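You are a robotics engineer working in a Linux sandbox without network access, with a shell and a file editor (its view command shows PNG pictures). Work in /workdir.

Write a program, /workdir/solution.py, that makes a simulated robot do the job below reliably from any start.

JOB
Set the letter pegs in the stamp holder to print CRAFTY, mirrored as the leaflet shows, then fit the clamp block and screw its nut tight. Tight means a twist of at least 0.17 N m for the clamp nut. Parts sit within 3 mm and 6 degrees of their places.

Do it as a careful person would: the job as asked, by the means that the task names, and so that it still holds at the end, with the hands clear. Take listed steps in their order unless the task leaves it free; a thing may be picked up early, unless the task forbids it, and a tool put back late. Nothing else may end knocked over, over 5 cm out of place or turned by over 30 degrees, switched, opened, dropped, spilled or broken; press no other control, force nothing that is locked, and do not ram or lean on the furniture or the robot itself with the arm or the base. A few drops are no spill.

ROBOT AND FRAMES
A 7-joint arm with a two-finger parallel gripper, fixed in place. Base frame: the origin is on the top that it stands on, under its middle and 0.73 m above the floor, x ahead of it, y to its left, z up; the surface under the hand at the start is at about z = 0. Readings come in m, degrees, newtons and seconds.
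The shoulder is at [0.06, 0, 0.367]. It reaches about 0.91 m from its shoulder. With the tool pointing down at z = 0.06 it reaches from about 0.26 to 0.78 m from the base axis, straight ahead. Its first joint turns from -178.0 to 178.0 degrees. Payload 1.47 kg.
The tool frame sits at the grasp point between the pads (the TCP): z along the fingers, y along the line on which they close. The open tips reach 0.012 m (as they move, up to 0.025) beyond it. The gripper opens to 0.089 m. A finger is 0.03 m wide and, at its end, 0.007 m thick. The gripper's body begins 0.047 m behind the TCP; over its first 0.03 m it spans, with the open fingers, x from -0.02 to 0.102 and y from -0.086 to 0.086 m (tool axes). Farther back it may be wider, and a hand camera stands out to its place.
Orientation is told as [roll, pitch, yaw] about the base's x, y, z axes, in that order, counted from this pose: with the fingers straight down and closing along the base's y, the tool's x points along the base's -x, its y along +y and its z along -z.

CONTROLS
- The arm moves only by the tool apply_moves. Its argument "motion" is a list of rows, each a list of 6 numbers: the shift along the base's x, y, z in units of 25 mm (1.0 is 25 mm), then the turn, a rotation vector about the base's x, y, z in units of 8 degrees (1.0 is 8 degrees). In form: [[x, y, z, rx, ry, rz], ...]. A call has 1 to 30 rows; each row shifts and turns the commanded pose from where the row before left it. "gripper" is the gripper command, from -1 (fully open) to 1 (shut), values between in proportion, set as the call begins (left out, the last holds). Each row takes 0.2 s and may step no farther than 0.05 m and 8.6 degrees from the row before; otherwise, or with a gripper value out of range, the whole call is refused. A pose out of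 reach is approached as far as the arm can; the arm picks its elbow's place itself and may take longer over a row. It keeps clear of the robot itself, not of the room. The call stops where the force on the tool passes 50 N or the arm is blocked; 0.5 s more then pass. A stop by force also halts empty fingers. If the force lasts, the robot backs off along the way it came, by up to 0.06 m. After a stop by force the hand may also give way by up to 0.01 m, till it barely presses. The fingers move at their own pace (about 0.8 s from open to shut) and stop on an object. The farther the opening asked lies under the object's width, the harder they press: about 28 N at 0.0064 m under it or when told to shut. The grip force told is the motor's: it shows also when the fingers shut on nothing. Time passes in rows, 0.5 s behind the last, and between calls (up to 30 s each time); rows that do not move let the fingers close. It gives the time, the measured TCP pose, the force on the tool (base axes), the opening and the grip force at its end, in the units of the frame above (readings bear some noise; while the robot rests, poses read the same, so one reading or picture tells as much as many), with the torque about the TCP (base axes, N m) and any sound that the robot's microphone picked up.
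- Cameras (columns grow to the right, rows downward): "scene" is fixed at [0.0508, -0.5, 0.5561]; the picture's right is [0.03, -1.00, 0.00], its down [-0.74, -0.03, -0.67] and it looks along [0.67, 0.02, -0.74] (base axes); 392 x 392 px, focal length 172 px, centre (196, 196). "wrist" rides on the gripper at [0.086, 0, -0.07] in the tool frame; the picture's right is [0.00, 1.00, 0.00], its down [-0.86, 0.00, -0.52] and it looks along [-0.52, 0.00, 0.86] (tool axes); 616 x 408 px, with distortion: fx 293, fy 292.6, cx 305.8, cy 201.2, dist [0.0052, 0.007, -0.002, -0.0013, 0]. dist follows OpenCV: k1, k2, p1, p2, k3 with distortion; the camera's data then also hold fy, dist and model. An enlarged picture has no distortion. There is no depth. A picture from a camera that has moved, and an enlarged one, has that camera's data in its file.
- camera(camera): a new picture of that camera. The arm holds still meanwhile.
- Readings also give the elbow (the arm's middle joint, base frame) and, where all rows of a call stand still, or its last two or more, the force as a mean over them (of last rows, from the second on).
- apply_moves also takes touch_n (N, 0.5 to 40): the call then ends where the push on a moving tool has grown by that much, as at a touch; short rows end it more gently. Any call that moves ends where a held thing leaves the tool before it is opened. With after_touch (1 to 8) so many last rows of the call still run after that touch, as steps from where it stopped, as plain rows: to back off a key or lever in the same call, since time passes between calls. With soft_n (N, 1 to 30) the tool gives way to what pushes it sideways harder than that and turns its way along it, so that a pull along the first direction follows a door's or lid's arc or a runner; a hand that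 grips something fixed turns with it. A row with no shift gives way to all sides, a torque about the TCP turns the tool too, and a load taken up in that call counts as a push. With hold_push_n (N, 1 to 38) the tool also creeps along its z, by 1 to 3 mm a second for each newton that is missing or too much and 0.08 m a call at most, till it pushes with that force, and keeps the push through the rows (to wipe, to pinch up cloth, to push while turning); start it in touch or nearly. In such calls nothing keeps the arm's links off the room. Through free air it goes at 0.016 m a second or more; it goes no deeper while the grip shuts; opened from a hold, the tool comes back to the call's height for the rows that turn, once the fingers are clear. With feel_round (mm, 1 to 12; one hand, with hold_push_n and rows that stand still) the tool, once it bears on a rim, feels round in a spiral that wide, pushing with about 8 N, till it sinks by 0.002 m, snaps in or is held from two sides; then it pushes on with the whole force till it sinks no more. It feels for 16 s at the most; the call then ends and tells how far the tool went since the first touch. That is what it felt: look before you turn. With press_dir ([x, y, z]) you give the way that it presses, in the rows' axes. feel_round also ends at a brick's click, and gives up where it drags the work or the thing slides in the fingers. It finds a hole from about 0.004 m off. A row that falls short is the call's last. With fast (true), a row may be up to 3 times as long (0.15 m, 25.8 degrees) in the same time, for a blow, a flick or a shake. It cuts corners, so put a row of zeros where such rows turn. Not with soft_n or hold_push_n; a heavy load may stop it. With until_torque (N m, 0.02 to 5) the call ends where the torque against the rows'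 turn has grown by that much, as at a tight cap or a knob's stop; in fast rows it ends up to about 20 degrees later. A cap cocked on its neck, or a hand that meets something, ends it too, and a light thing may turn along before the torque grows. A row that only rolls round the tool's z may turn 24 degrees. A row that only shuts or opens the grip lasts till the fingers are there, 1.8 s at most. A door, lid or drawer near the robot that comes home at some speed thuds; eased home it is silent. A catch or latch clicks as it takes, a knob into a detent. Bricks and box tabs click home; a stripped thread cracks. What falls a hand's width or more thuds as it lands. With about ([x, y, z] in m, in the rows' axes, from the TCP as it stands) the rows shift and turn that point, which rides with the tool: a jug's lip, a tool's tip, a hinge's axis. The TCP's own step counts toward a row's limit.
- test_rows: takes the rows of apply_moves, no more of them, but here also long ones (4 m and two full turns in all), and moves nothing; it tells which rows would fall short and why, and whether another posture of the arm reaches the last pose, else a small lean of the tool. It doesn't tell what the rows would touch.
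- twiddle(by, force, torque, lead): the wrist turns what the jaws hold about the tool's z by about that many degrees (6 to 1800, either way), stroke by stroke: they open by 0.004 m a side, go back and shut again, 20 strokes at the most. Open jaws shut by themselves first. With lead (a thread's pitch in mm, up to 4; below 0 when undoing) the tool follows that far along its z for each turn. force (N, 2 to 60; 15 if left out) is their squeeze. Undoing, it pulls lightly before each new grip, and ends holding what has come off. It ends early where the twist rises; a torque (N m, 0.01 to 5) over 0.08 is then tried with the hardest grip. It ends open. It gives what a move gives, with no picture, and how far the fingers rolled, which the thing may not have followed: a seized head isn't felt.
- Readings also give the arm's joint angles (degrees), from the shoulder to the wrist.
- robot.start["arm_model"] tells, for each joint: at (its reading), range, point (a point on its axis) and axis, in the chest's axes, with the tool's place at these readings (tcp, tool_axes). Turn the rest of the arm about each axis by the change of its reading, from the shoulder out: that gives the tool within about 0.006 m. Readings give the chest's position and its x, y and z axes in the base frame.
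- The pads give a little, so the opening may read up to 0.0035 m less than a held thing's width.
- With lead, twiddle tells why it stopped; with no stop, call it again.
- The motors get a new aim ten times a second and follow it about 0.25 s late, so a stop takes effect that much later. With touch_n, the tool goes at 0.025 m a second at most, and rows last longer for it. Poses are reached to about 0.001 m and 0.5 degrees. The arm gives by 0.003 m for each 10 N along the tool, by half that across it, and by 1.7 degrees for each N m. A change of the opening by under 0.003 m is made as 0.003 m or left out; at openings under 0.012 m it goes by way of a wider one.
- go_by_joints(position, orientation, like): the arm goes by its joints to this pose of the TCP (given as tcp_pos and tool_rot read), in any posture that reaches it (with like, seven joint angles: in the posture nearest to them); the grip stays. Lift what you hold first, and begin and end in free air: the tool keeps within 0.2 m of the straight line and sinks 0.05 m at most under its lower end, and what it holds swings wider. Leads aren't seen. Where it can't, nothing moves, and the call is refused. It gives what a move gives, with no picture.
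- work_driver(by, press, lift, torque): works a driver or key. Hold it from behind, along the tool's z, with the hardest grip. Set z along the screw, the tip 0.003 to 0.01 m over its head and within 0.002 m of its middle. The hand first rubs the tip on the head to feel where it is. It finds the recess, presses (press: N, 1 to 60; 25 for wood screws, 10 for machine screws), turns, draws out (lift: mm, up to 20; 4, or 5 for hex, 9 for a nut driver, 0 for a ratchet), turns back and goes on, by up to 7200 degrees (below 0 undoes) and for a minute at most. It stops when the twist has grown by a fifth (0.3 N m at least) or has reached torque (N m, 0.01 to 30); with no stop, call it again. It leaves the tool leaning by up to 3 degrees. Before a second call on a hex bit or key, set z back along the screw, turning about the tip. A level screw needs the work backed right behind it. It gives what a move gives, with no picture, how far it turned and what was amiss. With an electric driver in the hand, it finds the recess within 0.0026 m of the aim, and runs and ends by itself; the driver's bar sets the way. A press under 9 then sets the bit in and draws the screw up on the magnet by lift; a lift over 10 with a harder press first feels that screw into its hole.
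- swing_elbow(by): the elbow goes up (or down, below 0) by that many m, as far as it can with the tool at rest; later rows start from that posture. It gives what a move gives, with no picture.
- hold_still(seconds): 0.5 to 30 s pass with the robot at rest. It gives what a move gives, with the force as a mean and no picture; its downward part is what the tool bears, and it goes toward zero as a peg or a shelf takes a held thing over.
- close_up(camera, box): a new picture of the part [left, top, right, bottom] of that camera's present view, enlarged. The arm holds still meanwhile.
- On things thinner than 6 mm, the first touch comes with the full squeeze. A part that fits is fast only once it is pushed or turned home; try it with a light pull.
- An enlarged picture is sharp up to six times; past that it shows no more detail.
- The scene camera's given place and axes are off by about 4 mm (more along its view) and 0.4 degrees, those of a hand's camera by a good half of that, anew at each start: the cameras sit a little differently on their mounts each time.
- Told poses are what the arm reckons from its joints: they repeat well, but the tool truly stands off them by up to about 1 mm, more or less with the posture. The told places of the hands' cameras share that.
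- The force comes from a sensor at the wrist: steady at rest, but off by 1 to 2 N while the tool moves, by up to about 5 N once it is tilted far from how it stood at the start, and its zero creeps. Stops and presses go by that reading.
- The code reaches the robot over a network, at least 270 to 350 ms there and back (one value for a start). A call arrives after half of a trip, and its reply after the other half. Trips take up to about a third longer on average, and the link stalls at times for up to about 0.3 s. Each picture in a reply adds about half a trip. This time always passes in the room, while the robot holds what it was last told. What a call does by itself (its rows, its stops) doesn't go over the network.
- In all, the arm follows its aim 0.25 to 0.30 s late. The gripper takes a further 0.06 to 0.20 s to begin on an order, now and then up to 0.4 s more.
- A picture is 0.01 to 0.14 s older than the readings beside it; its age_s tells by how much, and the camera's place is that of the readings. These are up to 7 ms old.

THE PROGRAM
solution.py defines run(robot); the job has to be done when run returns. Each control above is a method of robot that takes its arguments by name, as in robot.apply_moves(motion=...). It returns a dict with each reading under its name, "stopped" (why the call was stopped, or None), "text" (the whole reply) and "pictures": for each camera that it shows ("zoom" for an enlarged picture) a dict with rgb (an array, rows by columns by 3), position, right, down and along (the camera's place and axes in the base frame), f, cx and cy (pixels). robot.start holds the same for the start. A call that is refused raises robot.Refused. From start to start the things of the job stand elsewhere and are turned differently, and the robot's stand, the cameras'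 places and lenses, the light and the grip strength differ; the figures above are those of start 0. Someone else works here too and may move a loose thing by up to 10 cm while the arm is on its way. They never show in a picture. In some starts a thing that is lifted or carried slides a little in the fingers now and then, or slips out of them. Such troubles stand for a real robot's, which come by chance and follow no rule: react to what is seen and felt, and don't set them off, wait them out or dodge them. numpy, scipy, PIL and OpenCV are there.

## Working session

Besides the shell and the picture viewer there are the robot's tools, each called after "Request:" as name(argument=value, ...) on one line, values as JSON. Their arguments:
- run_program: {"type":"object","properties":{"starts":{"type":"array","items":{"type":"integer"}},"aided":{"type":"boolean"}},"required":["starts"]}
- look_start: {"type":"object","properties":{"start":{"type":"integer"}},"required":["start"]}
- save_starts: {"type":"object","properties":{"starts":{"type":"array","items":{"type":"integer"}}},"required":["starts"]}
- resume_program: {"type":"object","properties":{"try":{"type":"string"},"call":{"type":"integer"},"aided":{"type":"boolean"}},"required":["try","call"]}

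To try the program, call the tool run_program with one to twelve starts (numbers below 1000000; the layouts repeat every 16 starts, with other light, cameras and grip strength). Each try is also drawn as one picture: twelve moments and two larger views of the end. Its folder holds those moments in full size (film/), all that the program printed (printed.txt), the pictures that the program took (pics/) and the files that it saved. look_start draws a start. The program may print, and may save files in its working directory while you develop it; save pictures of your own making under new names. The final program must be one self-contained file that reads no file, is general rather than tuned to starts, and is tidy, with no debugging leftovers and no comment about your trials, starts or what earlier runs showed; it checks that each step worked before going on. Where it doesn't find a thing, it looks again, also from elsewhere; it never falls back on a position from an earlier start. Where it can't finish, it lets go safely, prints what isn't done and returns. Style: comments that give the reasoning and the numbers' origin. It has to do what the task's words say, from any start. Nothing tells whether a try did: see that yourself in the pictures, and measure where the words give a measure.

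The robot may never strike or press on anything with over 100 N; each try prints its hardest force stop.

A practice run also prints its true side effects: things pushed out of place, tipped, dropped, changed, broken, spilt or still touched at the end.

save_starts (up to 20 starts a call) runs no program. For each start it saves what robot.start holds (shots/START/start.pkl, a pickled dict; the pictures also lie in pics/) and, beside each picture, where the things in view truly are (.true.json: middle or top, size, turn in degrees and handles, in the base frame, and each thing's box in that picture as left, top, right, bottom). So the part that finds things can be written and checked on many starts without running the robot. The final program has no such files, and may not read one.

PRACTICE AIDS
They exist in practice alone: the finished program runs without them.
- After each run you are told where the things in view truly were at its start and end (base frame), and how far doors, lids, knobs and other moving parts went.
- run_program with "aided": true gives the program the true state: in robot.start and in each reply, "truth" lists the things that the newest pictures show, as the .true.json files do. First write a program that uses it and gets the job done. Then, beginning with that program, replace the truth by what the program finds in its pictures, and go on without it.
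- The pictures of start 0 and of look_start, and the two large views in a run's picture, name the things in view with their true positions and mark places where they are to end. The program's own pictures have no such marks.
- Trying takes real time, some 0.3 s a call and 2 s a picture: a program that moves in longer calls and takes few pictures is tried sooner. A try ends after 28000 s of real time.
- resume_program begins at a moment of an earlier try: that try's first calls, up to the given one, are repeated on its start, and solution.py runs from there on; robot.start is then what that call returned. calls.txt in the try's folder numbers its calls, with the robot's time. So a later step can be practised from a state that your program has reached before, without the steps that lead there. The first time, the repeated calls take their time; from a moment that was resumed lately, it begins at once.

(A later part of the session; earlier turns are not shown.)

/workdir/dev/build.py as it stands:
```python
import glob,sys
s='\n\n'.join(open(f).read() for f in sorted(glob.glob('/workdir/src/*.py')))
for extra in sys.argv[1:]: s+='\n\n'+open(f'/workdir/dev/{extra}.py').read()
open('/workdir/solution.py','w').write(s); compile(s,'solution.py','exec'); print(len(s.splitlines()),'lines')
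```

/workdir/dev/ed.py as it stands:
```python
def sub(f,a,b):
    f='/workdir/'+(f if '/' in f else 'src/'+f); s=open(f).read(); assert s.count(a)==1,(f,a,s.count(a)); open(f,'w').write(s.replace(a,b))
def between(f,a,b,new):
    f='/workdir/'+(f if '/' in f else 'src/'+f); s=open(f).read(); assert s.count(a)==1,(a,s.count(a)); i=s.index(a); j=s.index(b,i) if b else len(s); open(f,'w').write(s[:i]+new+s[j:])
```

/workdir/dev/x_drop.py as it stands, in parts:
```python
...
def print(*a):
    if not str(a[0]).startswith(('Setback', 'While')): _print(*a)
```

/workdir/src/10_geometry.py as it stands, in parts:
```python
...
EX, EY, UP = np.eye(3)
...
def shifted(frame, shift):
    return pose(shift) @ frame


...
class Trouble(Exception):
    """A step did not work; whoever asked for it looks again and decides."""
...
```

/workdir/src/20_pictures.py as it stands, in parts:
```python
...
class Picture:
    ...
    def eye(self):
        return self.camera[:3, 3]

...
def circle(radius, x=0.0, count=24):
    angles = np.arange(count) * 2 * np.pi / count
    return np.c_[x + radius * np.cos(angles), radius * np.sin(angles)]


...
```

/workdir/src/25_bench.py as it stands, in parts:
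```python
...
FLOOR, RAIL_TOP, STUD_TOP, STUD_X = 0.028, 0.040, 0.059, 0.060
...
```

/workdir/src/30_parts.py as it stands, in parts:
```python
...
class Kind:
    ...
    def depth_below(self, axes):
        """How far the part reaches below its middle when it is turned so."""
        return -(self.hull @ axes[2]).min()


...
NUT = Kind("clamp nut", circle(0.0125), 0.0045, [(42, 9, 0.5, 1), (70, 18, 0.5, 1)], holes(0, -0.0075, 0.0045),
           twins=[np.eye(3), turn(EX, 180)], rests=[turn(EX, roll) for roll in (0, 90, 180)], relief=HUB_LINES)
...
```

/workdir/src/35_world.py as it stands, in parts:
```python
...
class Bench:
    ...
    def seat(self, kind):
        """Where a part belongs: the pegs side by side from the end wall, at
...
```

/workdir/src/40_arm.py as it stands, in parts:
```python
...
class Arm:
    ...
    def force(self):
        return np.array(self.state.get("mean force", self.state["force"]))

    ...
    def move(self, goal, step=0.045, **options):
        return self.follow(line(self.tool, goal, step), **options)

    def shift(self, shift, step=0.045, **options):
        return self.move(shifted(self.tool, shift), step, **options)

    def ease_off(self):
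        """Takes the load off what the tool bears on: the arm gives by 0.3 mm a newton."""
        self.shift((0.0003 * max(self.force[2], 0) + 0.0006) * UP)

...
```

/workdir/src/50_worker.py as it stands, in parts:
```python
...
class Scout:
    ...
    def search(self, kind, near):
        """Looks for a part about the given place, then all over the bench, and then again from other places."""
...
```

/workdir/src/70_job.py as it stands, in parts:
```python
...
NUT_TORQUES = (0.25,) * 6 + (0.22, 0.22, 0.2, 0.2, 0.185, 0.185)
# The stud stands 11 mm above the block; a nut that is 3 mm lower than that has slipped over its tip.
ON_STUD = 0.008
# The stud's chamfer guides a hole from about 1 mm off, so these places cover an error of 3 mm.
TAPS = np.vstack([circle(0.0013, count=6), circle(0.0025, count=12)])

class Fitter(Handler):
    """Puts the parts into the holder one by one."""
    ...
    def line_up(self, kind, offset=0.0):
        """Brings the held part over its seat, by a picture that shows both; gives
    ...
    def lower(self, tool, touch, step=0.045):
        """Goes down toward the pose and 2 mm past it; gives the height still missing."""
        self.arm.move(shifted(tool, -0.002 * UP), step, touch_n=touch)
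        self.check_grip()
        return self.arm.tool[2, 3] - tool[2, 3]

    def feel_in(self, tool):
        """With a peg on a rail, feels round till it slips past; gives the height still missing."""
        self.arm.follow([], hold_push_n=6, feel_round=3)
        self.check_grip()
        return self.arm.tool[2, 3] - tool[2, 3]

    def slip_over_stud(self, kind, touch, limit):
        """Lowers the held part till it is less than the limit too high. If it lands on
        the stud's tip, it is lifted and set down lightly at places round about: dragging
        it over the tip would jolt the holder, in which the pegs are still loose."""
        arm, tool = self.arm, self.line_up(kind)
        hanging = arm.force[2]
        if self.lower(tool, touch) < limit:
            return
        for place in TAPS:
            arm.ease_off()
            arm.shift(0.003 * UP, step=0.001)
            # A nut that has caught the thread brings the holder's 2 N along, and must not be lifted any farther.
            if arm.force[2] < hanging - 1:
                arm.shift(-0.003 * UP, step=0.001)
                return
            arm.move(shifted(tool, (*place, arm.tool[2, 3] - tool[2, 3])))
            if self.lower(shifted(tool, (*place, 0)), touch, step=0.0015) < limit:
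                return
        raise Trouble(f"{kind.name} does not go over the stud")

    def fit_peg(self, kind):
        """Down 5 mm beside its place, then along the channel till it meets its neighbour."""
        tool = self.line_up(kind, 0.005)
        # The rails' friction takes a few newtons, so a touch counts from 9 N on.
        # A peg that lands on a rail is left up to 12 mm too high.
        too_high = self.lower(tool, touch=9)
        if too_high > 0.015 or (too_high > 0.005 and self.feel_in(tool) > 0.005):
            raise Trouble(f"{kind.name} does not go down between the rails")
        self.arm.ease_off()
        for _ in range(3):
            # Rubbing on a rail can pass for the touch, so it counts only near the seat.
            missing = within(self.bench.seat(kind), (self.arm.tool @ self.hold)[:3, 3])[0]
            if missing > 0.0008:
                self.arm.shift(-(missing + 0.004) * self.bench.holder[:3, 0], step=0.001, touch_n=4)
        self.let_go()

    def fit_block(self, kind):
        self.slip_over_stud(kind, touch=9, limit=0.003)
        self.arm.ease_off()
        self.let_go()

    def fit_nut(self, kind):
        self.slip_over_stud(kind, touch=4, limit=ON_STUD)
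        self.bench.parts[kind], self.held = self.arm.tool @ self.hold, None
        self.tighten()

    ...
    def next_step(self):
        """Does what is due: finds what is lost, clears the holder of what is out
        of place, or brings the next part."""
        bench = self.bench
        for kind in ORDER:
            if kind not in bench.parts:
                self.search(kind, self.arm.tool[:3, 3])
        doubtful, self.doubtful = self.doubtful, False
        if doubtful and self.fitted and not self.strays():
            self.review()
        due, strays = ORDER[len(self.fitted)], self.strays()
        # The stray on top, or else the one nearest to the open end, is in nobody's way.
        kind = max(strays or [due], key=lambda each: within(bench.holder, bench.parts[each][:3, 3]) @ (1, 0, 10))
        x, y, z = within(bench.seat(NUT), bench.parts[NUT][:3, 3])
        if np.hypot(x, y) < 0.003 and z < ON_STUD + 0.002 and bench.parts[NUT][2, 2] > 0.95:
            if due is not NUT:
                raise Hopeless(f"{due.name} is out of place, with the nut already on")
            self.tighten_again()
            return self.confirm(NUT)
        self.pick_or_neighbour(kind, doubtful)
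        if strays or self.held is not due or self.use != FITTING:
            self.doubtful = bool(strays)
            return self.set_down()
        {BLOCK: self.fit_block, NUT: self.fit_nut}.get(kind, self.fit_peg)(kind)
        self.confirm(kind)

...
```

```bash
cd /workdir; for s in 120 0 26; do echo == $s; awk '/fit_block/{p=1} p' runs/054_start$s/log.txt | grep -v "~ \|is_seated\|  = True" | cut -c1-170 | awk '/fit_block|fit_nut|slip_over|touch_n|twiddle|!!|recover|= hold|push_row|tighten/' | head -60; done
```

```text
== 120
 383.1 #198 fit_block clamp block
 383.1 #198  slip_over_stud clamp block
 389.6 #201     = hold [-5.2 -0.  28.4] swivel 0.0 err [ 0.2 -0.  -0.9] dyaw -0.0 tilt 0/0
 395.0 #204   . apply_moves {'touch_n': 9} z0.0972 w0.0202 F [-0.4, 0.5, 1.0] q7 28 stopped in row 2: touch; the commanded pose now li 
 402.1 #208   . apply_moves {'touch_n': 9} z0.0972 w0.0202 F [-0.2, -0.1, 0.6] q7 28 stopped in row 7: touch; the commanded pose now li 
 409.3 #212   . apply_moves {'touch_n': 9} z0.0964 w0.0202 F [-0.3, -0.1, 0.2] q7 28 stopped in row 7: touch; the commanded pose now li 
 416.3 #216   . apply_moves {'touch_n': 9} z0.0972 w0.0202 F [-0.5, 0.3, 0.9] q7 28 stopped in row 6: touch; the commanded pose now li 
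 423.4 #220   . apply_moves {'touch_n': 9} z0.0970 w0.0202 F [-0.3, 0.3, 1.1] q7 27 stopped in row 7: touch; the commanded pose now li 
 430.6 #224   . apply_moves {'touch_n': 9} z0.0971 w0.0202 F [-0.1, 0.3, 0.3] q7 27 stopped in row 7: touch; the commanded pose now li 
 437.7 #228   . apply_moves {'touch_n': 9} z0.0971 w0.0202 F [-0.5, 0.3, 0.3] q7 27 stopped in row 7: touch; the commanded pose now li 
 444.8 #232   . apply_moves {'touch_n': 9} z0.0969 w0.0202 F [-0.2, 0.5, 0.4] q7 28 stopped in row 7: touch; the commanded pose now li 
 452.0 #236   . apply_moves {'touch_n': 9} z0.0962 w0.0202 F [0.0, 0.4, 0.3] q7 27 stopped in row 7: touch; the commanded pose now li 
 463.1 #240   . apply_moves {'touch_n': 9} z0.0661 w0.0202 F [-0.88, 1.52, 4.71] q7 26  
 479.4 #250  . apply_moves {'touch_n': 5} z0.0294 w0.0396 F [0.02, 0.16, -0.2] q7 98  
 484.9 #252  . apply_moves {'touch_n': 12} z0.1027 w0.0245 F [0.03, 0.08, -0.65] q7 98  
 484.9 #252 fit_nut clamp nut
 484.9 #252  slip_over_stud clamp nut
 489.6 #255     = hold [ 0.2  0.  23.3] swivel 2.3 err [-0.5  0.8 -1.9] dyaw -20.1 tilt 2/1
 494.9 #258   . apply_moves {'touch_n': 4} z0.0870 w0.0245 F [0.0, 0.3, 0.4] q7 -1 stopped in row 1: touch; the commanded pose now li 
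 501.7 #262   . apply_moves {'touch_n': 4} z0.0872 w0.0245 F [-0.1, -0.1, 0.4] q7 0 stopped in row 5: touch; the commanded pose now li 
 508.6 #266   . apply_moves {'touch_n': 4} z0.0872 w0.0245 F [-0.1, -0.2, 0.6] q7 0 stopped in row 5: touch; the commanded pose now li 
 515.3 #270   . apply_moves {'touch_n': 4} z0.0872 w0.0245 F [-0.2, 0.3, 0.5] q7 -1 stopped in row 5: touch; the commanded pose now li 
 522.1 #274   . apply_moves {'touch_n': 4} z0.0869 w0.0245 F [-0.2, -0.3, 0.1] q7 -1 stopped in row 5: touch; the commanded pose now li 
 522.1 #274  tighten
 525.1 #276   . apply_moves {'touch_n': 5} z0.0778 w0.0396 F [-0.13, 0.0, -0.24] q7 -1  
 527.0 #277   !! clamp nut is not between the fingers
 527.0 #277  !! clamp nut is not between the fingers
 527.0 #277 recover
 570.0 #302  . apply_moves {'touch_n': 5} z0.0325 w0.0389 F [0.17, -0.33, 0.19] q7 112  
 575.4 #304  . apply_moves {'touch_n': 12} z0.0999 w0.0245 F [0.08, -0.15, -0.39] q7 117  
 584.5 #307   = hold [11.2  0.  24. ] swivel -1.5 err [-0.   0.5 -2.1] dyaw 137.8 tilt 179/179
 591.3 #309  . apply_moves {'touch_n': 4} z0.0325 w0.0245 F [-0.05, 0.05, -0.23] q7 5  
 635.2 #329  . apply_moves {'touch_n': 5} z0.0291 w0.0385 F [1.07, 1.23, -0.91] q7 -162  
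 640.7 #331  . apply_moves {'touch_n': 12} z0.0988 w0.0241 F [1.02, 1.15, -1.49] q7 -157  
 648.8 #334   = hold [-12.6   0.   20.5] swivel -71.1 err [ 0.4  0.2 -0. ] dyaw -179.6 tilt 89/90
 654.7 #336  . apply_moves {'touch_n': 4} z0.0349 w0.0241 F [-0.73, 1.67, 4.81] q7 -146 stopped in row 4: touch; the commanded pose now li 
 689.7 #355  . apply_moves {'touch_n': 5} z0.0349 w0.0385 F [0.38, -0.6, 0.1] q7 -0  
 695.1 #357  . apply_moves {'touch_n': 12} z0.1017 w0.0241 F [0.7, -0.67, -0.1] q7 0  
 701.7 #360   = hold [-5.5  0.  19.7] swivel 71.1 err [-0.5  0.2  2.8] dyaw -134.2 tilt 1/0
 708.1 #362  . apply_moves {'touch_n': 4} z0.0283 w0.0241 F [0.02, 1.34, 4.92] q7 -159 stopped in row 4: touch; the commanded pose now li 
 724.9 #371  . apply_moves {'touch_n': 5} z0.0350 w0.0385 F [0.48, -0.53, 0.29] q7 -144  
 730.3 #373  . apply_moves {'touch_n': 12} z0.1017 w0.0248 F [0.33, -0.31, -0.07] q7 -149  
 730.3 #373 fit_nut clamp nut
 730.3 #373  slip_over_stud clamp nut
 735.4 #376     = hold [-0.6  0.  23. ] swivel 1.0 err [-0.4  1.2 -1.3] dyaw -134.2 tilt 1/1
 740.7 #379   . apply_moves {'touch_n': 4} z0.0874 w0.0248 F [0.5, -0.6, -0.2] q7 -10 stopped in row 1: touch; the commanded pose now li 
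 747.6 #383   . apply_moves {'touch_n': 4} z0.0870 w0.0248 F [0.4, -0.3, 0.8] q7 -9 stopped in row 5: touch; the commanded pose now li 
 755.1 #387   . apply_moves {'touch_n': 4} z0.0828 w0.0248 F [-0.5, -0.9, 0.8] q7 -9 stopped in row 8: touch; the commanded pose now li 
 755.1 #387  tighten
 758.0 #389   . apply_moves {'touch_n': 5} z0.0781 w0.0389 F [0.61, -0.32, 0.23] q7 -10  
 801.1 #391   . twiddle {'by': 720, 'lead': 1.0, 'torque': 0.25} z0.0762 w0.0374 F [0.71, -0.2, 0.27] q7 140  {'fingers rolled': 720.0, 'strokes': 5}
 803.6 #393   . apply_moves {'touch_n': 5} z0.0770 w0.0374 F [0.49, -0.4, 0.38] q7 141  
 854.7 #395   . twiddle {'by': 720, 'lead': 1.0, 'torque': 0.25} z0.0766 w0.0382 F [0.78, -0.22, 0.61] q7 139  {'fingers rolled': 720.0, 'strokes': 5}
 857.2 #397   . apply_moves {'touch_n': 5} z0.0772 w0.0382 F [0.78, -0.37, 0.36] q7 139  
 908.5 #399   . twiddle {'by': 720, 'lead': 1.0, 'torque': 0.25} z0.0762 w0.0382 F [0.79, -0.01, 0.18] q7 138  {'fingers rolled': 720.0, 'strokes': 5}
 911.1 #401   . apply_moves {'touch_n': 5} z0.0774 w0.0382 F [0.79, -0.3, 0.17] q7 138  
 933.8 #403   . twiddle {'by': 720, 'lead': 1.0, 'torque': 0.25} z0.0776 w0.0374 F [0.83, -0.33, 0.17] q7 1 the twist at the wrist rose to the torque asked fo {'fingers r
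 936.3 #405   . apply_moves {'touch_n': 5} z0.0777 w0.0374 F [0.63, -0.21, 0.15] q7 1  
 949.5 #407   . twiddle {'by': 720, 'lead': 1.0, 'torque': 0.25} z0.0768 w0.0374 F [0.59, -0.55, -0.28] q7 4 the twist at the wrist rose to the torque asked fo {'fingers 
== 0
 310.6 #170 fit_block clamp block
 310.6 #170  slip_over_stud clamp block
 313.4 #173     = hold [ 5.3  0.  26.8] swivel 0.0 err [ 0.  -0.8  0.3] dyaw -0.1 tilt 0/0
 318.9 #176   . apply_moves {'touch_n': 9} z0.0960 w0.0200 F [0.5, 0.3, 0.4] q7 -137 stopped in row 2: touch; the commanded pose now li 
 326.2 #180   . apply_moves {'touch_n': 9} z0.0955 w0.0200 F [0.2, 0.8, -0.1] q7 -137 stopped in row 7: touch; the commanded pose now li 
 337.5 #184   . apply_moves {'touch_n': 9} z0.0649 w0.0200 F [1.55, 3.18, 6.33] q7 -136  
 353.1 #194  . apply_moves {'touch_n': 5} z0.0300 w0.0396 F [0.08, 0.27, -0.21] q7 -132  
 358.7 #196  . apply_moves {'touch_n': 12} z0.1024 w0.0248 F [0.12, 0.49, -0.27] q7 -133  
 358.7 #196 fit_nut clamp nut
 358.7 #196  slip_over_stud clamp nut
 363.4 #199     = hold [-0.7  0.  22.5] swivel 0.0 err [-0.9  0.8 -0.2] dyaw 41.8 tilt 0/1
 368.7 #202   . apply_moves {'touch_n': 4} z0.0883 w0.0244 F [-0.3, 0.3, -0.1] q7 -7 stopped in row 1: touch; the commanded pose now li 
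 375.7 #206   . apply_moves {'touch_n': 4} z0.0884 w0.0244 F [0.1, 0.4, 0.1] q7 -7 stopped in row 5: touch; the commanded pose now li 
 382.7 #210   . apply_moves {'touch_n': 4} z0.0886 w0.0244 F [0.2, 0.6, 0.2] q7 -7 stopped in row 6: touch; the commanded pose now li 
 389.7 #214   . apply_moves {'touch_n': 4} z0.0885 w0.0244 F [0.0, 0.6, 0.2] q7 -7 stopped in row 6: touch; the commanded pose now li 
 396.5 #218   . apply_moves {'touch_n': 4} z0.0885 w0.0244 F [0.0, 0.3, 0.3] q7 -7 stopped in row 5: touch; the commanded pose now li 
 404.2 #222   . apply_moves {'touch_n': 4} z0.0834 w0.0244 F [-0.4, 0.1, 0.2] q7 -8 stopped in row 9: touch; the commanded pose now li 
 404.2 #222  tighten
 407.1 #224   . apply_moves {'touch_n': 5} z0.0779 w0.0396 F [0.14, 0.53, 0.03] q7 -7  
 449.3 #226   . twiddle {'by': 720, 'lead': 1.0, 'torque': 0.25} z0.0768 w0.0361 F [0.27, 0.5, -0.23] q7 149  {'fingers rolled': 720.0, 'strokes': 5}
 452.4 #228   . apply_moves {'touch_n': 5} z0.0777 w0.0391 F [0.2, 0.48, -0.11] q7 150  
 502.9 #230   . twiddle {'by': 720, 'lead': 1.0, 'torque': 0.25} z0.0760 w0.0363 F [0.05, 0.57, 0.0] q7 149  {'fingers rolled': 720.0, 'strokes': 5}
 506.0 #232   . apply_moves {'touch_n': 5} z0.0776 w0.0391 F [0.01, 0.73, -0.03] q7 150  
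 556.4 #234   . twiddle {'by': 720, 'lead': 1.0, 'torque': 0.25} z0.0755 w0.0375 F [-0.03, 0.06, -0.14] q7 150  {'fingers rolled': 720.0, 'strokes': 5}
 558.9 #236   . apply_moves {'touch_n': 5} z0.0776 w0.0375 F [-0.1, 0.24, 0.04] q7 149  
 580.2 #238   . twiddle {'by': 720, 'lead': 1.0, 'torque': 0.25} z0.0765 w0.0375 F [0.07, 0.46, -0.05] q7 -4 the twist at the wrist rose to the torque asked fo {'fingers 
 582.7 #240   . apply_moves {'touch_n': 5} z0.0777 w0.0375 F [0.14, 0.45, 0.12] q7 -5  
 595.8 #242   . twiddle {'by': 720, 'lead': 1.0, 'torque': 0.25} z0.0770 w0.0368 F [0.04, 0.46, -0.23] q7 -1 the twist at the wrist rose to the torque asked fo {'fingers 
== 26
 293.7 #159 fit_block clamp block
 293.7 #159  slip_over_stud clamp block
 296.6 #162     = hold [ 4.9  0.  27.6] swivel 0.0 err [-1.2 -1.  -0.3] dyaw -0.3 tilt 0/0
 301.9 #165   . apply_moves {'touch_n': 9} z0.0960 w0.0199 F [0.2, 0.3, 0.2] q7 -140 stopped in row 1: touch; the commanded pose now li 
 308.8 #169   . apply_moves {'touch_n': 9} z0.0964 w0.0199 F [0.1, 0.4, 0.7] q7 -140 stopped in row 6: touch; the commanded pose now li 
 320.0 #173   . apply_moves {'touch_n': 9} z0.0652 w0.0199 F [-0.75, 1.75, 4.89] q7 -139  
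 353.5 #194  . apply_moves {'touch_n': 5} z0.0356 w0.0398 F [0.27, 0.07, -0.16] q7 105  
 358.9 #196  . apply_moves {'touch_n': 12} z0.1025 w0.0250 F [0.09, 0.05, -0.31] q7 105  
 358.9 #196 fit_nut clamp nut
 358.9 #196  slip_over_stud clamp nut
 363.7 #199     = hold [-0.1  0.  22.1] swivel 0.0 err [-1.   0.6 -0.1] dyaw 179.8 tilt 0/1
 369.0 #202   . apply_moves {'touch_n': 4} z0.0885 w0.0250 F [0.1, 0.0, 0.2] q7 5 stopped in row 1: touch; the commanded pose now li 
 375.9 #206   . apply_moves {'touch_n': 4} z0.0884 w0.0250 F [0.1, 0.1, 0.0] q7 6 stopped in row 6: touch; the commanded pose now li 
 382.6 #210   . apply_moves {'touch_n': 4} z0.0881 w0.0250 F [0.0, 0.2, 0.2] q7 6 stopped in row 5: touch; the commanded pose now li 
 389.3 #214   . apply_moves {'touch_n': 4} z0.0882 w0.0250 F [-0.1, -0.2, -0.1] q7 5 stopped in row 5: touch; the commanded pose now li 
 396.1 #218   . apply_moves {'touch_n': 4} z0.0882 w0.0250 F [-0.2, -0.1, 0.2] q7 4 stopped in row 5: touch; the commanded pose now li 
 402.8 #222   . apply_moves {'touch_n': 4} z0.0878 w0.0250 F [-0.1, 0.2, 0.0] q7 4 stopped in row 5: touch; the commanded pose now li 
 409.5 #226   . apply_moves {'touch_n': 4} z0.0878 w0.0250 F [0.3, 0.1, 0.1] q7 5 stopped in row 5: touch; the commanded pose now li 
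 416.3 #230   . apply_moves {'touch_n': 4} z0.0878 w0.0250 F [0.4, 0.3, 0.0] q7 5 stopped in row 5: touch; the commanded pose now li 
 423.1 #234   . apply_moves {'touch_n': 4} z0.0881 w0.0250 F [0.1, 0.4, 0.4] q7 5 stopped in row 5: touch; the commanded pose now li 
 429.8 #238   . apply_moves {'touch_n': 4} z0.0878 w0.0250 F [-0.1, 0.3, 0.3] q7 5 stopped in row 5: touch; the commanded pose now li 
 436.7 #242   . apply_moves {'touch_n': 4} z0.0878 w0.0250 F [-0.1, -0.3, 0.0] q7 6 stopped in row 6: touch; the commanded pose now li 
 443.4 #246   . apply_moves {'touch_n': 4} z0.0878 w0.0250 F [-0.2, 0.1, 0.1] q7 4 stopped in row 5: touch; the commanded pose now li 
 450.1 #250   . apply_moves {'touch_n': 4} z0.0879 w0.0250 F [0.0, 0.0, 0.3] q7 4 stopped in row 5: touch; the commanded pose now li 
 457.0 #254   . apply_moves {'touch_n': 4} z0.0874 w0.0250 F [-0.2, -0.3, -0.3] q7 4 stopped in row 6: touch; the commanded pose now li 
 464.4 #258   . apply_moves {'touch_n': 4} z0.0826 w0.0250 F [0.0, 0.5, 0.5] q7 4 stopped in row 8: touch; the commanded pose now li 
 464.4 #258  tighten
 467.3 #260   . apply_moves {'touch_n': 5} z0.0779 w0.0386 F [-0.05, 0.33, -0.13] q7 4  
 510.7 #262   . twiddle {'by': 720, 'lead': 1.0, 'torque': 0.25} z0.0775 w0.0374 F [0.12, 0.43, -0.12] q7 144  {'fingers rolled': 720.0, 'strokes': 5}
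 513.2 #264   . apply_moves {'touch_n': 5} z0.0777 w0.0374 F [-0.03, 0.24, -0.15] q7 145  
 564.1 #266   . twiddle {'by': 720, 'lead': 1.0, 'torque': 0.25} z0.0768 w0.0378 F [-0.27, 0.06, -0.06] q7 142  {'fingers rolled': 720.0, 'strokes': 5}
 566.6 #268   . apply_moves {'touch_n': 5} z0.0778 w0.0378 F [-0.33, 0.5, 0.1] q7 142  
 617.6 #270   . twiddle {'by': 720, 'lead': 1.0, 'torque': 0.25} z0.0775 w0.0378 F [0.12, 0.42, 0.3] q7 141  {'fingers rolled': 720.0, 'strokes': 5}
 620.1 #272   . apply_moves {'touch_n': 5} z0.0775 w0.0378 F [0.15, 0.34, 0.31] q7 141  
 642.2 #274   . twiddle {'by': 720, 'lead': 1.0, 'torque': 0.25} z0.0776 w0.0374 F [-0.04, 0.23, 0.21] q7 4 the twist at the wrist rose to the torque asked fo {'fingers r
 644.7 #276   . apply_moves {'touch_n': 5} z0.0774 w0.0374 F [-0.12, 0.34, 0.22] q7 4  
 657.5 #278   . twiddle {'by': 720, 'lead': 1.0, 'torque': 0.25} z0.0770 w0.0367 F [0.08, 0.41, 0.3] q7 8 the twist at the wrist rose to the torque asked fo {'fingers rol
```

```bash
cd /workdir; grep -n "def seat" -A12 src/35_world.py; grep -n "def fitting_holds" -A32 src/45_grasps.py; grep -n "def look_at_hold" -A25 src/60_hands.py; python - <<'E'
import glob,re
rows=[]
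for f in sorted(glob.glob('runs/*/log.txt')):
    L=open(f).read().split('\n')
    for i,l in enumerate(L):
        if re.search(r'#\d+ +fit_nut',l):
            h=None
            for m in L[i+1:i+14]:
                a=re.search(r'= hold \[\s*(\S+)\s+(\S+)\s+([-\d.]+)',m)
                if a: h=float(a[3])
                b=re.search(r"touch_n': 4\} z([\d.]+)",m)
                if b and h:
                    rows.append((float(b[1])*1e3,h,f[5:8])); break
import numpy as np
r=np.array([(z,h) for z,h,_ in rows if _>='022'])
print(len(r)); print(np.sort(r[:,0]).round(1)); print(np.sort(r[:,0]-r[:,1]-55.5).round(1))
E
```

```text
71:    def seat(self, kind):
72-        """Where a part belongs: the pegs side by side from the end wall, at
73-        x = -0.076, the block's hole over the stud and the nut on the block."""
74-        if kind in SPARE_PEGS:
75-            return self.homes[kind]
76-        if kind is NUT:
77-            return self.holder @ pose((STUD_X, 0, FLOOR + 0.020 + NUT.depth_below(np.eye(3))))
78-        x = STUD_X - HOLE_X if kind is BLOCK else -0.068 + 0.016 * PEGS.index(kind)
79-        return self.holder @ pose((x, 0, FLOOR + kind.half[2]))
80-
81-    def free_spots(self, kind, near):
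82-        """Places on the mat with room all round and in easy reach, the best first.
83-        Those tried last for this part are left out: something may be amiss there."""
25:def fitting_holds(kind):
26-    """The holds with which a part can go straight into the holder: from above,
27-    with the pads over the rails.
28-
29-    The middle between the tips is given in the part's frame. A peg stands out
30-    past the pads' edge by 2.5 mm or more, so that it meets its neighbour before
31-    they do. The block stands 8 mm above the rails, and the nut's disc is 9 mm thick."""
32-    tips = {BLOCK: [(0.005, 0, 0.003), (-0.002, 0, 0.003), (0.012, 0, 0.003)],
33-            NUT: [(0, 0, -0.003)]}.get(kind, [(0.0095, 0, 0), (0.012, 0, 0)])
34-    reach = tip_reach(2 * kind.half[1])
35-    return [pose((0, 0, reach), FINGERS_DOWN @ turn(UP, spin)) @ pose(np.negative(place))
36-            for place in tips for spin in range(0, 360, 15 if kind.is_round else 180)]
37-
38-
39-def fits_still(kind, tips, tilt):
40-    """Whether a part can go into the holder with the tips at this place in its frame."""
41-    if kind is NUT:
42-        return abs(tips[0]) < 0.008 and abs(tips[1]) < 0.008 and tips[2] < 0.001 and tilt < 5
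43-    if kind is BLOCK:
44-        return tips[0] > -0.005 and 0 < tips[2] - 0.015 * np.sin(np.radians(tilt)) < 0.007
45-    return 0.0075 < tips[0] < 0.015 and -0.003 < tips[2] < 0.01 and tilt < 5
46-
47-
48-def uprightness(kind, up):
49-    """1 for a part whose own direction up points up, as it must in the holder."""
50-    return abs(up[2]) if kind is BLOCK else up[2]
51-
52-
53-def resting_ups(kind, closing):
54-    """The part's own directions that can point up while the jaws close level."""
55-    along = UP if kind.is_round else np.roll(np.eye(3)[np.abs(closing).argmax()], 1)
56-    return [sign * way for way in (along, unit(np.cross(closing, along))) for sign in (1, -1)]
57-
141:    def look_at_hold(self, radius):
142-        """Checks how the part sits in the fingers now: it may have slid or swivelled.
143-        Gives the shot, and whether it shows the part clearly."""
144-        self.check_grip()
145-        kind, tool = self.held, self.arm.tool
146-        frame = tool @ self.hold
147-        shot = self.shot_of(frame[:3, 3], radius)
148-        sighting = sight_held(self.develop(shot), kind, tool, self.hold, grip_middle(kind, self.hold))
149-        seen, is_clear = sighting.as_fitted, sighting.score > SURE - 0.1
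150-        # Changes under 1.5 mm and 2.5 degrees are within this picture's error.
151-        if is_clear and (gap(seen, frame) > 0.0015 or np.linalg.norm(turn_between(frame, seen)) > 2.5):
152-            # The pads centre the part more truly than the picture shows.
153-            centred, self.hold = self.hold[1, 3], np.linalg.inv(tool) @ seen
154-            self.hold[1, 3] = centred
155-        return shot, is_clear
156-
157-    def lets_go_on(self, kind, frames):
158-        """Which of a part's resting poses, all on one face, let the hand turn it further."""
159-        good = np.zeros(len(frames), bool)
160-        if uprightness(kind, frames[0][2, :3]) < 0.9:
161-            for hold, _ in relay_holds(kind, frames[0], self.bench.ground(), [])[:4]:
162-                good[self.can_hold(kind, hold, frames)] = True
163-        return good
164-
165-    def bring_over_spot(self):
166-        """Takes the held part over a free spot, or a spare peg that is upright
51
[80.2 82.5 82.6 82.6 82.7 82.8 82.8 82.8 82.8 82.9 82.9 82.9 83.  83.
 83.  83.  83.  83.1 83.2 83.2 83.3 83.4 83.4 83.4 83.4 83.4 83.5 83.5
 83.7 83.7 83.8 84.1 84.8 85.  85.3 86.3 86.9 86.9 87.  87.1 87.4 87.7
 87.8 87.9 88.  88.  88.  88.3 88.4 88.4 88.5]
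[ 4.4  4.6  4.8  4.9  5.   5.3  5.5  5.5  5.5  5.5  5.6  5.6  5.6  5.7
  5.7  5.8  5.8  5.8  5.8  5.8  5.8  5.8  5.8  5.8  5.9  5.9  5.9  5.9
  6.   6.   6.1  6.1  6.1  6.5  6.9  7.5  8.2  8.4  8.5  8.9  8.9  9.7
  9.8  9.9 10.  10.2 10.2 10.3 10.4 10.9 11. ]
```

```bash
cd /workdir; python - <<'E'
exec(open('/workdir/dev/ed.py').read())
s=open('src/70_job.py').read()
a=s.index('    def slip_over_stud('); b=s.index('    def fit_peg(')
s=s[:a]+'''    def slip_over_stud(self, kind, touch):
        """Lowers the held part till its hole has gone over the stud; gives the pose aimed at.
        If it lands on the stud's tip, it is lifted and set down lightly at places round about:
        dragging it over the tip would jolt the holder, in which the pegs are still loose."""
        arm, tool = self.arm, self.line_up(kind)
        hanging = arm.force[2]
        # How much too high the part stands on the tip: as reckoned, 1 mm down the chamfer, and then as felt.
        landings = [STUD_TOP - 0.001 - self.bench.seat(kind)[2, 3] + kind.depth_below(np.eye(3))]
        for place in TAPS:
            aim = shifted(tool, (*place, 0))
            arm.move(shifted(aim, (arm.tool[2, 3] - aim[2, 3]) * UP))
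            too_high = self.lower(aim, touch, step=0.0015)
            # Even the nut goes down 5 mm before it meets the thread.
            if too_high < np.median(landings) - 0.003:
                return aim
            landings.append(too_high)
            arm.ease_off()
            arm.shift(0.003 * UP, step=0.001)
            # A nut that has caught the thread brings the holder's 2 N along, and must not be lifted any farther.
            if arm.force[2] < hanging - 1:
                arm.shift(-0.003 * UP, step=0.001)
                return aim
            arm.move(shifted(aim, (max(landings) + 0.004) * UP))
        raise Trouble(f"{kind.name} does not go over the stud")

'''+s[b:]
open('src/70_job.py','w').write(s)
sub('70_job.py','''        self.slip_over_stud(kind, touch=9, limit=0.003)
''','''        tool = self.slip_over_stud(kind, touch=9)
        if self.arm.tool[2, 3] - tool[2, 3] > 0.003 and self.feel_in(tool) > 0.003:
            raise Trouble(f"{kind.name} does not go down between the rails")
''')
sub('70_job.py','self.slip_over_stud(kind, touch=4, limit=ON_STUD)','self.slip_over_stud(kind, touch=4)')
sub('70_job.py','''# The stud stands 11 mm above the block; a nut that is 3 mm lower than that has slipped over its tip.
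ON_STUD = 0.008
''','')
sub('70_job.py','TAPS = np.vstack([circle(0.0013, count=6), circle(0.0025, count=12)])','TAPS = np.vstack([(0, 0), circle(0.0013, count=6), circle(0.0025, count=12)])')
sub('70_job.py','''        if np.hypot(x, y) < 0.003 and z < ON_STUD + 0.002 and''','''        # The stud stands 11 mm above the block; a nut that is lower than that has gone over its tip.
        if np.hypot(x, y) < 0.003 and z < 0.01 and''')
sub('70_job.py','"""With a peg on a rail, feels','"""With a part on a rail, feels')
E
grep -n ON_STUD src/*.py; cat > dev/x_amb.py <<'E'
# dev: make the nut's first landing look 2.2 mm higher (on thread taken for on tip)
_lu3 = Fitter.line_up
def _lu4(self, kind, offset=0.0):
    tool = _lu3(self, kind, offset)
    return shifted(tool, -0.0022 * UP) if kind is NUT else tool
Fitter.line_up = _lu4
E
cp -r src backup/src_$(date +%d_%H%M); python dev/build.py spy x_off
```

```text
2219 lines
```

Request:
run_program(starts=[120,31], aided=true)

```text
start 120: the program ran to its end; ended at 815 s after 354 calls; force stops 0; side effects: none; picture: runs/055_start120/film.png
truly, at the start (base frame, m): white letter peg middle [0.289, -0.08, 0.024], turned -32.0 degrees; orange letter peg middle [0.18, -0.357, 0.024], turned -4.0 degrees; blue letter peg middle [0.408, -0.343, 0.024], turned -117.0 degrees; yellow letter peg middle [0.348, -0.412, 0.024], turned 34.0 degrees; green letter peg middle [0.13, -0.315, 0.008], turned -46.0 degrees; clamp block middle [0.305, -0.18, 0.016], turned 105.0 degrees; clamp nut middle [0.279, -0.664, 0.006], turned 23.0 degrees; pink letter peg middle [0.21, -0.445, 0.024], turned -90.0 degrees; stamp holder middle [0.28, -0.305, 0.033], turned -90.0 degrees; stamp project board middle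 [0.28, -0.305, 0.007], turned -90.0 degrees; stamp leaflet middle [0.55, -0.232, 0.133], turned -92.0 degrees; purple letter peg middle [0.35, -0.075, 0.024], turned 0.0 degrees
truly, at the end (base frame, m): red letter peg middle [0.279, -0.236, 0.046], turned -90.0 degrees; white letter peg middle [0.279, -0.252, 0.046], turned -90.0 degrees; orange letter peg middle [0.279, -0.268, 0.046], turned -90.0 degrees; blue letter peg middle [0.279, -0.284, 0.046], turned -90.0 degrees; yellow letter peg middle [0.279, -0.3, 0.046], turned -90.0 degrees; green letter peg middle [0.279, -0.316, 0.046], turned -90.0 degrees; clamp block middle [0.28, -0.351, 0.038], turned -90.0 degrees; clamp nut middle [0.28, -0.364, 0.054], turned 129.0 degrees; stamp holder middle [0.28, -0.304, 0.033], turned -90.0 degrees; stamp project board middle [0.28, -0.305, 0.007], turned -90.0 degrees; pink letter peg middle [0.21, -0.445, 0.024], turned -90.0 degrees; purple letter peg middle [0.35, -0.075, 0.024], turned 0.0 degrees; stamp leaflet middle [0.55, -0.232, 0.133], turned -92.0 degrees
The stamp is set and its nut is tight.
t 815 cpu 31 calls 354

start 31: the program ran to its end; ended at 911 s after 409 calls; force stops 0; side effects: none; picture: runs/055_start31/film.png
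truly, at the start (base frame, m): red letter peg middle [0.437, -0.545, 0.018], turned -95.0 degrees; white letter peg middle [0.322, -0.195, 0.024], turned 41.0 degrees; orange letter peg middle [0.215, -0.193, 0.024], turned 11.0 degrees; blue letter peg middle [0.232, -0.05, 0.024], turned 101.0 degrees; yellow letter peg middle [0.125, -0.281, 0.018], turned 131.0 degrees; green letter peg middle [0.386, -0.349, 0.024], turned -144.0 degrees; clamp block middle [0.176, -0.446, 0.016], turned -91.0 degrees; clamp nut middle [0.235, -0.674, 0.006], turned -171.0 degrees; pink letter peg middle [0.21, -0.445, 0.024], turned -90.0 degrees; stamp holder middle [0.28, -0.305, 0.033], turned -90.0 degrees; stamp project board middle [0.28, -0.305, 0.007], turned -90.0 degrees; stamp leaflet middle [0.562, -0.296, 0.133], turned -89.0 degrees; sample on an easel middle [0.56, -0.677, 0.119], turned -102.0 degrees; purple letter peg middle [0.35, -0.075, 0.024], turned 0.0 degrees
truly, at the end (base frame, m): red letter peg middle [0.279, -0.237, 0.046], turned -90.0 degrees; white letter peg middle [0.279, -0.253, 0.046], turned -90.0 degrees; orange letter peg middle [0.279, -0.269, 0.046], turned -90.0 degrees; blue letter peg middle [0.279, -0.284, 0.046], turned -90.0 degrees; yellow letter peg middle [0.279, -0.3, 0.046], turned -90.0 degrees; green letter peg middle [0.279, -0.316, 0.046], turned -90.0 degrees; clamp block middle [0.279, -0.351, 0.038], turned -90.0 degrees; clamp nut middle [0.28, -0.365, 0.054], turned -55.0 degrees; purple letter peg middle [0.35, -0.075, 0.024], turned 0.0 degrees; stamp leaflet middle [0.562, -0.296, 0.133], turned -89.0 degrees; stamp holder middle [0.28, -0.305, 0.033], turned -90.0 degrees; stamp project board middle [0.28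, -0.305, 0.007], turned -90.0 degrees
Setback: peg A is not in the fingers.
Setback: the fingers have missed clamp nut.
The stamp is set and its nut is tight.
t 910 cpu 49 calls 409
```

```bash
cd /workdir; for s in 120 31; do echo == $s; awk '/fit_block/{p=1} p' runs/055_start$s/log.txt | grep -v "~ \|is_seated\|  = True" | cut -c1-100 | awk '/fit_block|fit_nut|touch_n|!!|recover|= hold|push_row|feel_in|tighten/' | head -44; done; grep -n "missed" -B14 runs/055_start31/log.txt | cut -c1-150 | head -40; grep -n "fit_nut\|fit_block" runs/054_start0/log.txt;  python dev/build.py spy x_amb
```

```text
== 120
 381.1 #198 fit_block clamp block
 387.5 #201     = hold [-4.9 -0.  28.7] swivel 1.3 err [-0.2  1.2 -1.4] dyaw -0.5 tilt 1/1
 396.2 #205   . apply_moves {'touch_n': 9} z0.0962 w0.0202 F [-0.5, 0.4, 0.6] q7 30 stopped in row 1
 404.8 #210   . apply_moves {'touch_n': 9} z0.0961 w0.0202 F [-0.2, 0.3, 0.8] q7 29 stopped in row 7
 413.3 #215   . apply_moves {'touch_n': 9} z0.0962 w0.0202 F [-0.5, 0.2, 0.6] q7 30 stopped in row 6
 421.9 #220   . apply_moves {'touch_n': 9} z0.0960 w0.0202 F [-0.1, 0.0, 0.7] q7 30 stopped in row 7
 430.5 #225   . apply_moves {'touch_n': 9} z0.0961 w0.0202 F [-0.1, 0.2, 0.0] q7 29 stopped in row 7
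 439.3 #230   . apply_moves {'touch_n': 9} z0.0959 w0.0202 F [-0.3, 0.3, 0.5] q7 29 stopped in row 7
 447.9 #235   . apply_moves {'touch_n': 9} z0.0960 w0.0202 F [0.0, 0.1, 0.3] q7 29 stopped in row 7:
 456.5 #240   . apply_moves {'touch_n': 9} z0.0958 w0.0202 F [-0.2, 0.3, 0.4] q7 30 stopped in row 7
 465.1 #245   . apply_moves {'touch_n': 9} z0.0959 w0.0202 F [0.0, 0.5, 0.4] q7 30 stopped in row 7:
 477.6 #250   . apply_moves {'touch_n': 9} z0.0657 w0.0202 F [-0.97, 1.47, 3.52] q7 28  
 493.9 #260  . apply_moves {'touch_n': 5} z0.0290 w0.0396 F [-0.12, -0.12, -0.07] q7 99  
 499.5 #262  . apply_moves {'touch_n': 12} z0.1018 w0.0248 F [0.14, 0.0, -0.32] q7 99  
 499.5 #262 fit_nut clamp nut
 504.2 #265     = hold [ 0.2  0.  23.2] swivel 1.4 err [-0.8  0.7 -2.3] dyaw -21.6 tilt 1/1
 512.4 #269   . apply_moves {'touch_n': 4} z0.0879 w0.0248 F [-0.1, 0.0, 0.1] q7 0 stopped in row 12
 520.7 #274   . apply_moves {'touch_n': 4} z0.0877 w0.0248 F [0.0, -0.2, 0.0] q7 2 stopped in row 5:
 529.2 #279   . apply_moves {'touch_n': 4} z0.0877 w0.0248 F [0.4, 0.3, 0.3] q7 1 stopped in row 6: 
 537.6 #284   . apply_moves {'touch_n': 4} z0.0878 w0.0248 F [-0.1, -0.1, 0.3] q7 1 stopped in row 6
 545.9 #289   . apply_moves {'touch_n': 4} z0.0877 w0.0248 F [0.1, -0.2, 0.1] q7 0 stopped in row 5:
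 554.2 #294   . apply_moves {'touch_n': 4} z0.0876 w0.0248 F [-0.1, -0.2, 0.2] q7 0 stopped in row 6
 562.6 #299   . apply_moves {'touch_n': 4} z0.0876 w0.0248 F [0.0, 0.0, 0.4] q7 0 stopped in row 5: 
 571.0 #304   . apply_moves {'touch_n': 4} z0.0876 w0.0248 F [0.1, -0.5, 0.3] q7 1 stopped in row 5:
 579.4 #309   . apply_moves {'touch_n': 4} z0.0874 w0.0245 F [-0.1, -0.2, 0.3] q7 1 stopped in row 6
 587.9 #314   . apply_moves {'touch_n': 4} z0.0875 w0.0245 F [0.3, -0.3, 0.4] q7 0 stopped in row 6:
 596.4 #319   . apply_moves {'touch_n': 4} z0.0875 w0.0245 F [-0.2, -0.2, 0.4] q7 0 stopped in row 6
 604.7 #324   . apply_moves {'touch_n': 4} z0.0873 w0.0245 F [0.1, -0.1, 0.7] q7 0 stopped in row 6:
 614.0 #329   . apply_moves {'touch_n': 4} z0.0825 w0.0245 F [-0.3, -0.7, 0.6] q7 -1 stopped in row 
 614.0 #329  tighten
 617.1 #331   . apply_moves {'touch_n': 5} z0.0781 w0.0396 F [0.1, -0.16, 0.28] q7 -1  
 663.1 #335   . apply_moves {'touch_n': 5} z0.0770 w0.0400 F [0.42, -0.37, 0.0] q7 145  
 717.2 #339   . apply_moves {'touch_n': 5} z0.0782 w0.0392 F [0.58, -0.45, 0.5] q7 144  
 771.0 #343   . apply_moves {'touch_n': 5} z0.0775 w0.0374 F [0.68, -0.39, 0.34] q7 144  
 794.9 #347   . apply_moves {'touch_n': 5} z0.0778 w0.0374 F [0.62, -0.15, 0.42] q7 -8  
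== 31
 424.1 #225 fit_block clamp block
 427.0 #228     = hold [-4.6 -0.  28.8] swivel 0.0 err [-0.2  1.2  0.2] dyaw -0.1 tilt 0/1
 435.4 #232   . apply_moves {'touch_n': 9} z0.0980 w0.0199 F [0.1, -0.1, 0.4] q7 18 stopped in row 1
 444.0 #237   . apply_moves {'touch_n': 9} z0.0978 w0.0199 F [0.1, -0.2, 0.3] q7 18 stopped in row 6
 456.8 #242   . apply_moves {'touch_n': 9} z0.0668 w0.0199 F [-0.5, 0.67, 4.65] q7 14  
 474.6 #253  . apply_moves {'touch_n': 5} z0.0302 w0.0395 F [0.13, -0.62, -0.24] q7 97  
 476.1 #254  !! the fingers have missed clamp nut
 476.1 #254 recover
 530.1 #281  . apply_moves {'touch_n': 5} z0.0299 w0.0388 F [0.34, 0.19, -0.4] q7 58  
 535.8 #283  . apply_moves {'touch_n': 12} z0.1025 w0.0248 F [0.03, -0.24, -0.9] q7 56  
 538.5 #286   = hold [-10.    0.   20.2] swivel 30.0 err [-0.5  0.9 -0.5] dyaw 172.9 tilt 0/1
 544.9 #288  . apply_moves {'touch_n': 4} z0.0360 w0.0248 F [0.12, 1.27, 3.02] q7 75 stopped in row 
 561.7 #297  . apply_moves {'touch_n': 5} z0.0357 w0.0388 F [0.3, -0.16, -0.32] q7 87  
 567.4 #299  . apply_moves {'touch_n': 12} z0.1030 w0.0245 F [0.11, -0.22, -0.52] q7 89  
 567.4 #299 fit_nut clamp nut
 572.0 #302     = hold [-0.2  0.  22.2] swivel 0.0 err [-0.1  0.4 -0.4] dyaw 169.0 tilt 0/0
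 580.1 #306   . apply_moves {'touch_n': 4} z0.0889 w0.0245 F [0.4, -0.7, 0.1] q7 2 stopped in row 11
 588.5 #311   . apply_moves {'touch_n': 4} z0.0888 w0.0245 F [0.4, -0.2, 0.4] q7 4 stopped in row 5:
 597.0 #316   . apply_moves {'touch_n': 4} z0.0886 w0.0245 F [0.1, -0.3, 0.4] q7 2 stopped in row 5:
 605.6 #321   . apply_moves {'touch_n': 4} z0.0887 w0.0245 F [0.2, 0.1, 0.6] q7 3 stopped in row 6: 
 614.0 #326   . apply_moves {'touch_n': 4} z0.0886 w0.0245 F [0.2, 0.1, 0.1] q7 2 stopped in row 6: 
 622.5 #331   . apply_moves {'touch_n': 4} z0.0886 w0.0245 F [-0.3, -0.7, -0.3] q7 2 stopped in row 
 630.9 #336   . apply_moves {'touch_n': 4} z0.0887 w0.0245 F [0.3, -0.2, 0.2] q7 2 stopped in row 5:
 639.3 #341   . apply_moves {'touch_n': 4} z0.0886 w0.0245 F [0.3, -0.3, 0.2] q7 2 stopped in row 6:
 647.8 #346   . apply_moves {'touch_n': 4} z0.0886 w0.0245 F [0.4, -0.2, 0.2] q7 3 stopped in row 5:
 656.3 #351   . apply_moves {'touch_n': 4} z0.0887 w0.0245 F [0.7, 0.2, -0.2] q7 3 stopped in row 6:
 664.6 #356   . apply_moves {'touch_n': 4} z0.0883 w0.0245 F [0.8, -0.3, 0.1] q7 2 stopped in row 5:
 673.0 #361   . apply_moves {'touch_n': 4} z0.0884 w0.0245 F [0.5, -0.1, -0.2] q7 2 stopped in row 5
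 681.3 #366   . apply_moves {'touch_n': 4} z0.0881 w0.0245 F [0.6, -0.5, 0.1] q7 1 stopped in row 5:
 689.8 #371   . apply_moves {'touch_n': 4} z0.0883 w0.0245 F [0.4, -0.4, 0.3] q7 2 stopped in row 6:
 699.1 #376   . apply_moves {'touch_n': 4} z0.0835 w0.0245 F [0.8, -1.5, 0.4] q7 1 stopped in row 10
 699.1 #376  tighten
 702.1 #378   . apply_moves {'touch_n': 5} z0.0773 w0.0395 F [0.45, -0.48, -0.28] q7 1  
 748.2 #382   . apply_moves {'touch_n': 5} z0.0776 w0.0392 F [0.0, -0.27, -0.1] q7 146  
 802.6 #386   . apply_moves {'touch_n': 5} z0.0774 w0.0392 F [0.1, -0.56, -0.05] q7 143  
 856.5 #390   . apply_moves {'touch_n': 5} z0.0779 w0.0374 F [0.0, -0.57, 0.35] q7 143  
 881.4 #394   . apply_moves {'touch_n': 5} z0.0777 w0.0374 F [-0.24, -0.58, 0.04] q7 -5  
231- 435.4 #232   . apply_moves {'touch_n': 9} z0.0980 w0.0199 F [0.1, -0.1, 0.4] q7 18 stopped in row 13: touch; the commanded pose now l 
232- 444.0 #237   . apply_moves {'touch_n': 9} z0.0978 w0.0199 F [0.1, -0.2, 0.3] q7 18 stopped in row 6: touch; the commanded pose now li 
233- 456.8 #242   . apply_moves {'touch_n': 9} z0.0668 w0.0199 F [-0.5, 0.67, 4.65] q7 14  
234- 458.3 #243  let_go
235- 461.2 #246 is_seated clamp block
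236- 461.2 #246  ~ seated 0.82 [ 97. 100.  16.   0. 100.]
237- 461.2 #246  = True [ 0.4 -0.5  0. ] err [-0.2  0.7  0. ] dyaw -0.1 tilt 0/0
238- 461.2 #246 pick clamp nut
239- 461.2 #246  come_over clamp nut
240- 468.4 #251   note
241- 468.4 #251    = clamp nut 0.99 at [369.3 -44.1   7.5] err [-0.6  1.   0. ] dyaw 169.9 tilt 0/0
242- 468.4 #251   = fitting w 25 hold [ 0.   0.  21.9] pitch 0
243- 474.6 #253  . apply_moves {'touch_n': 5} z0.0302 w0.0395 F [0.13, -0.62, -0.24] q7 97  
244- 476.1 #254  . apply_moves {'gripper': 1.0} z0.0301 w0.0000 F [0.2, -0.64, -0.17] q7 97  
245: 476.1 #254  !! the fingers have missed clamp nut
162: 310.6 #170 fit_block clamp block
183: 358.7 #196 fit_nut clamp nut
2217 lines
```

Request:
run_program(starts=[0], aided=true)

```text
start 0: the program ran to its end; ended at 557 s after 216 calls; force stops 0; side effects: none; picture: runs/056_start0/film.png
truly, at the start (base frame, m): red letter peg middle [0.423, -0.393, 0.024], turned 19.0 degrees; white letter peg middle [0.474, -0.45, 0.018], turned 168.0 degrees; orange letter peg middle [0.262, -0.421, 0.024], turned 118.0 degrees; blue letter peg middle [0.286, -0.466, 0.024], turned -115.0 degrees; yellow letter peg middle [0.167, -0.508, 0.018], turned 116.0 degrees; green letter peg middle [0.27, -0.211, 0.024], turned -82.0 degrees; clamp block middle [0.266, -0.299, 0.016], turned -130.0 degrees; clamp nut middle [0.155, -0.642, 0.006], turned -39.0 degrees; stamp holder middle [0.33, -0.455, 0.033], turned -90.0 degrees; stamp project board middle [0.33, -0.455, 0.007], turned -90.0 degrees; purple letter peg middle [0.4, -0.225, 0.024], turned 0.0 degrees; stamp leaflet middle [0.624, -0.459, 0.133], turned -90.0 degrees; pink letter peg middle [0.26, -0.595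, 0.024], turned -90.0 degrees
truly, at the end (base frame, m): red letter peg middle [0.33, -0.387, 0.046], turned -90.0 degrees; white letter peg middle [0.329, -0.403, 0.046], turned -90.0 degrees; orange letter peg middle [0.329, -0.419, 0.046], turned -90.0 degrees; blue letter peg middle [0.329, -0.434, 0.046], turned -90.0 degrees; yellow letter peg middle [0.329, -0.45, 0.046], turned -90.0 degrees; green letter peg middle [0.329, -0.466, 0.046], turned -90.0 degrees; clamp block middle [0.329, -0.503, 0.038], turned -90.0 degrees; clamp nut middle [0.33, -0.515, 0.054], turned -170.0 degrees; stamp holder middle [0.33, -0.455, 0.033], turned -90.0 degrees; stamp project board middle [0.33, -0.455, 0.007], turned -90.0 degrees; pink letter peg middle [0.26, -0.595, 0.024], turned -90.0 degrees; purple letter peg middle [0.4, -0.225, 0.024], turned 0.0 degrees; stamp leaflet middle [0.624, -0.459, 0.133], turned -90.0 degrees
The stamp is set and its nut is tight.
t 556 cpu 25 calls 216
```

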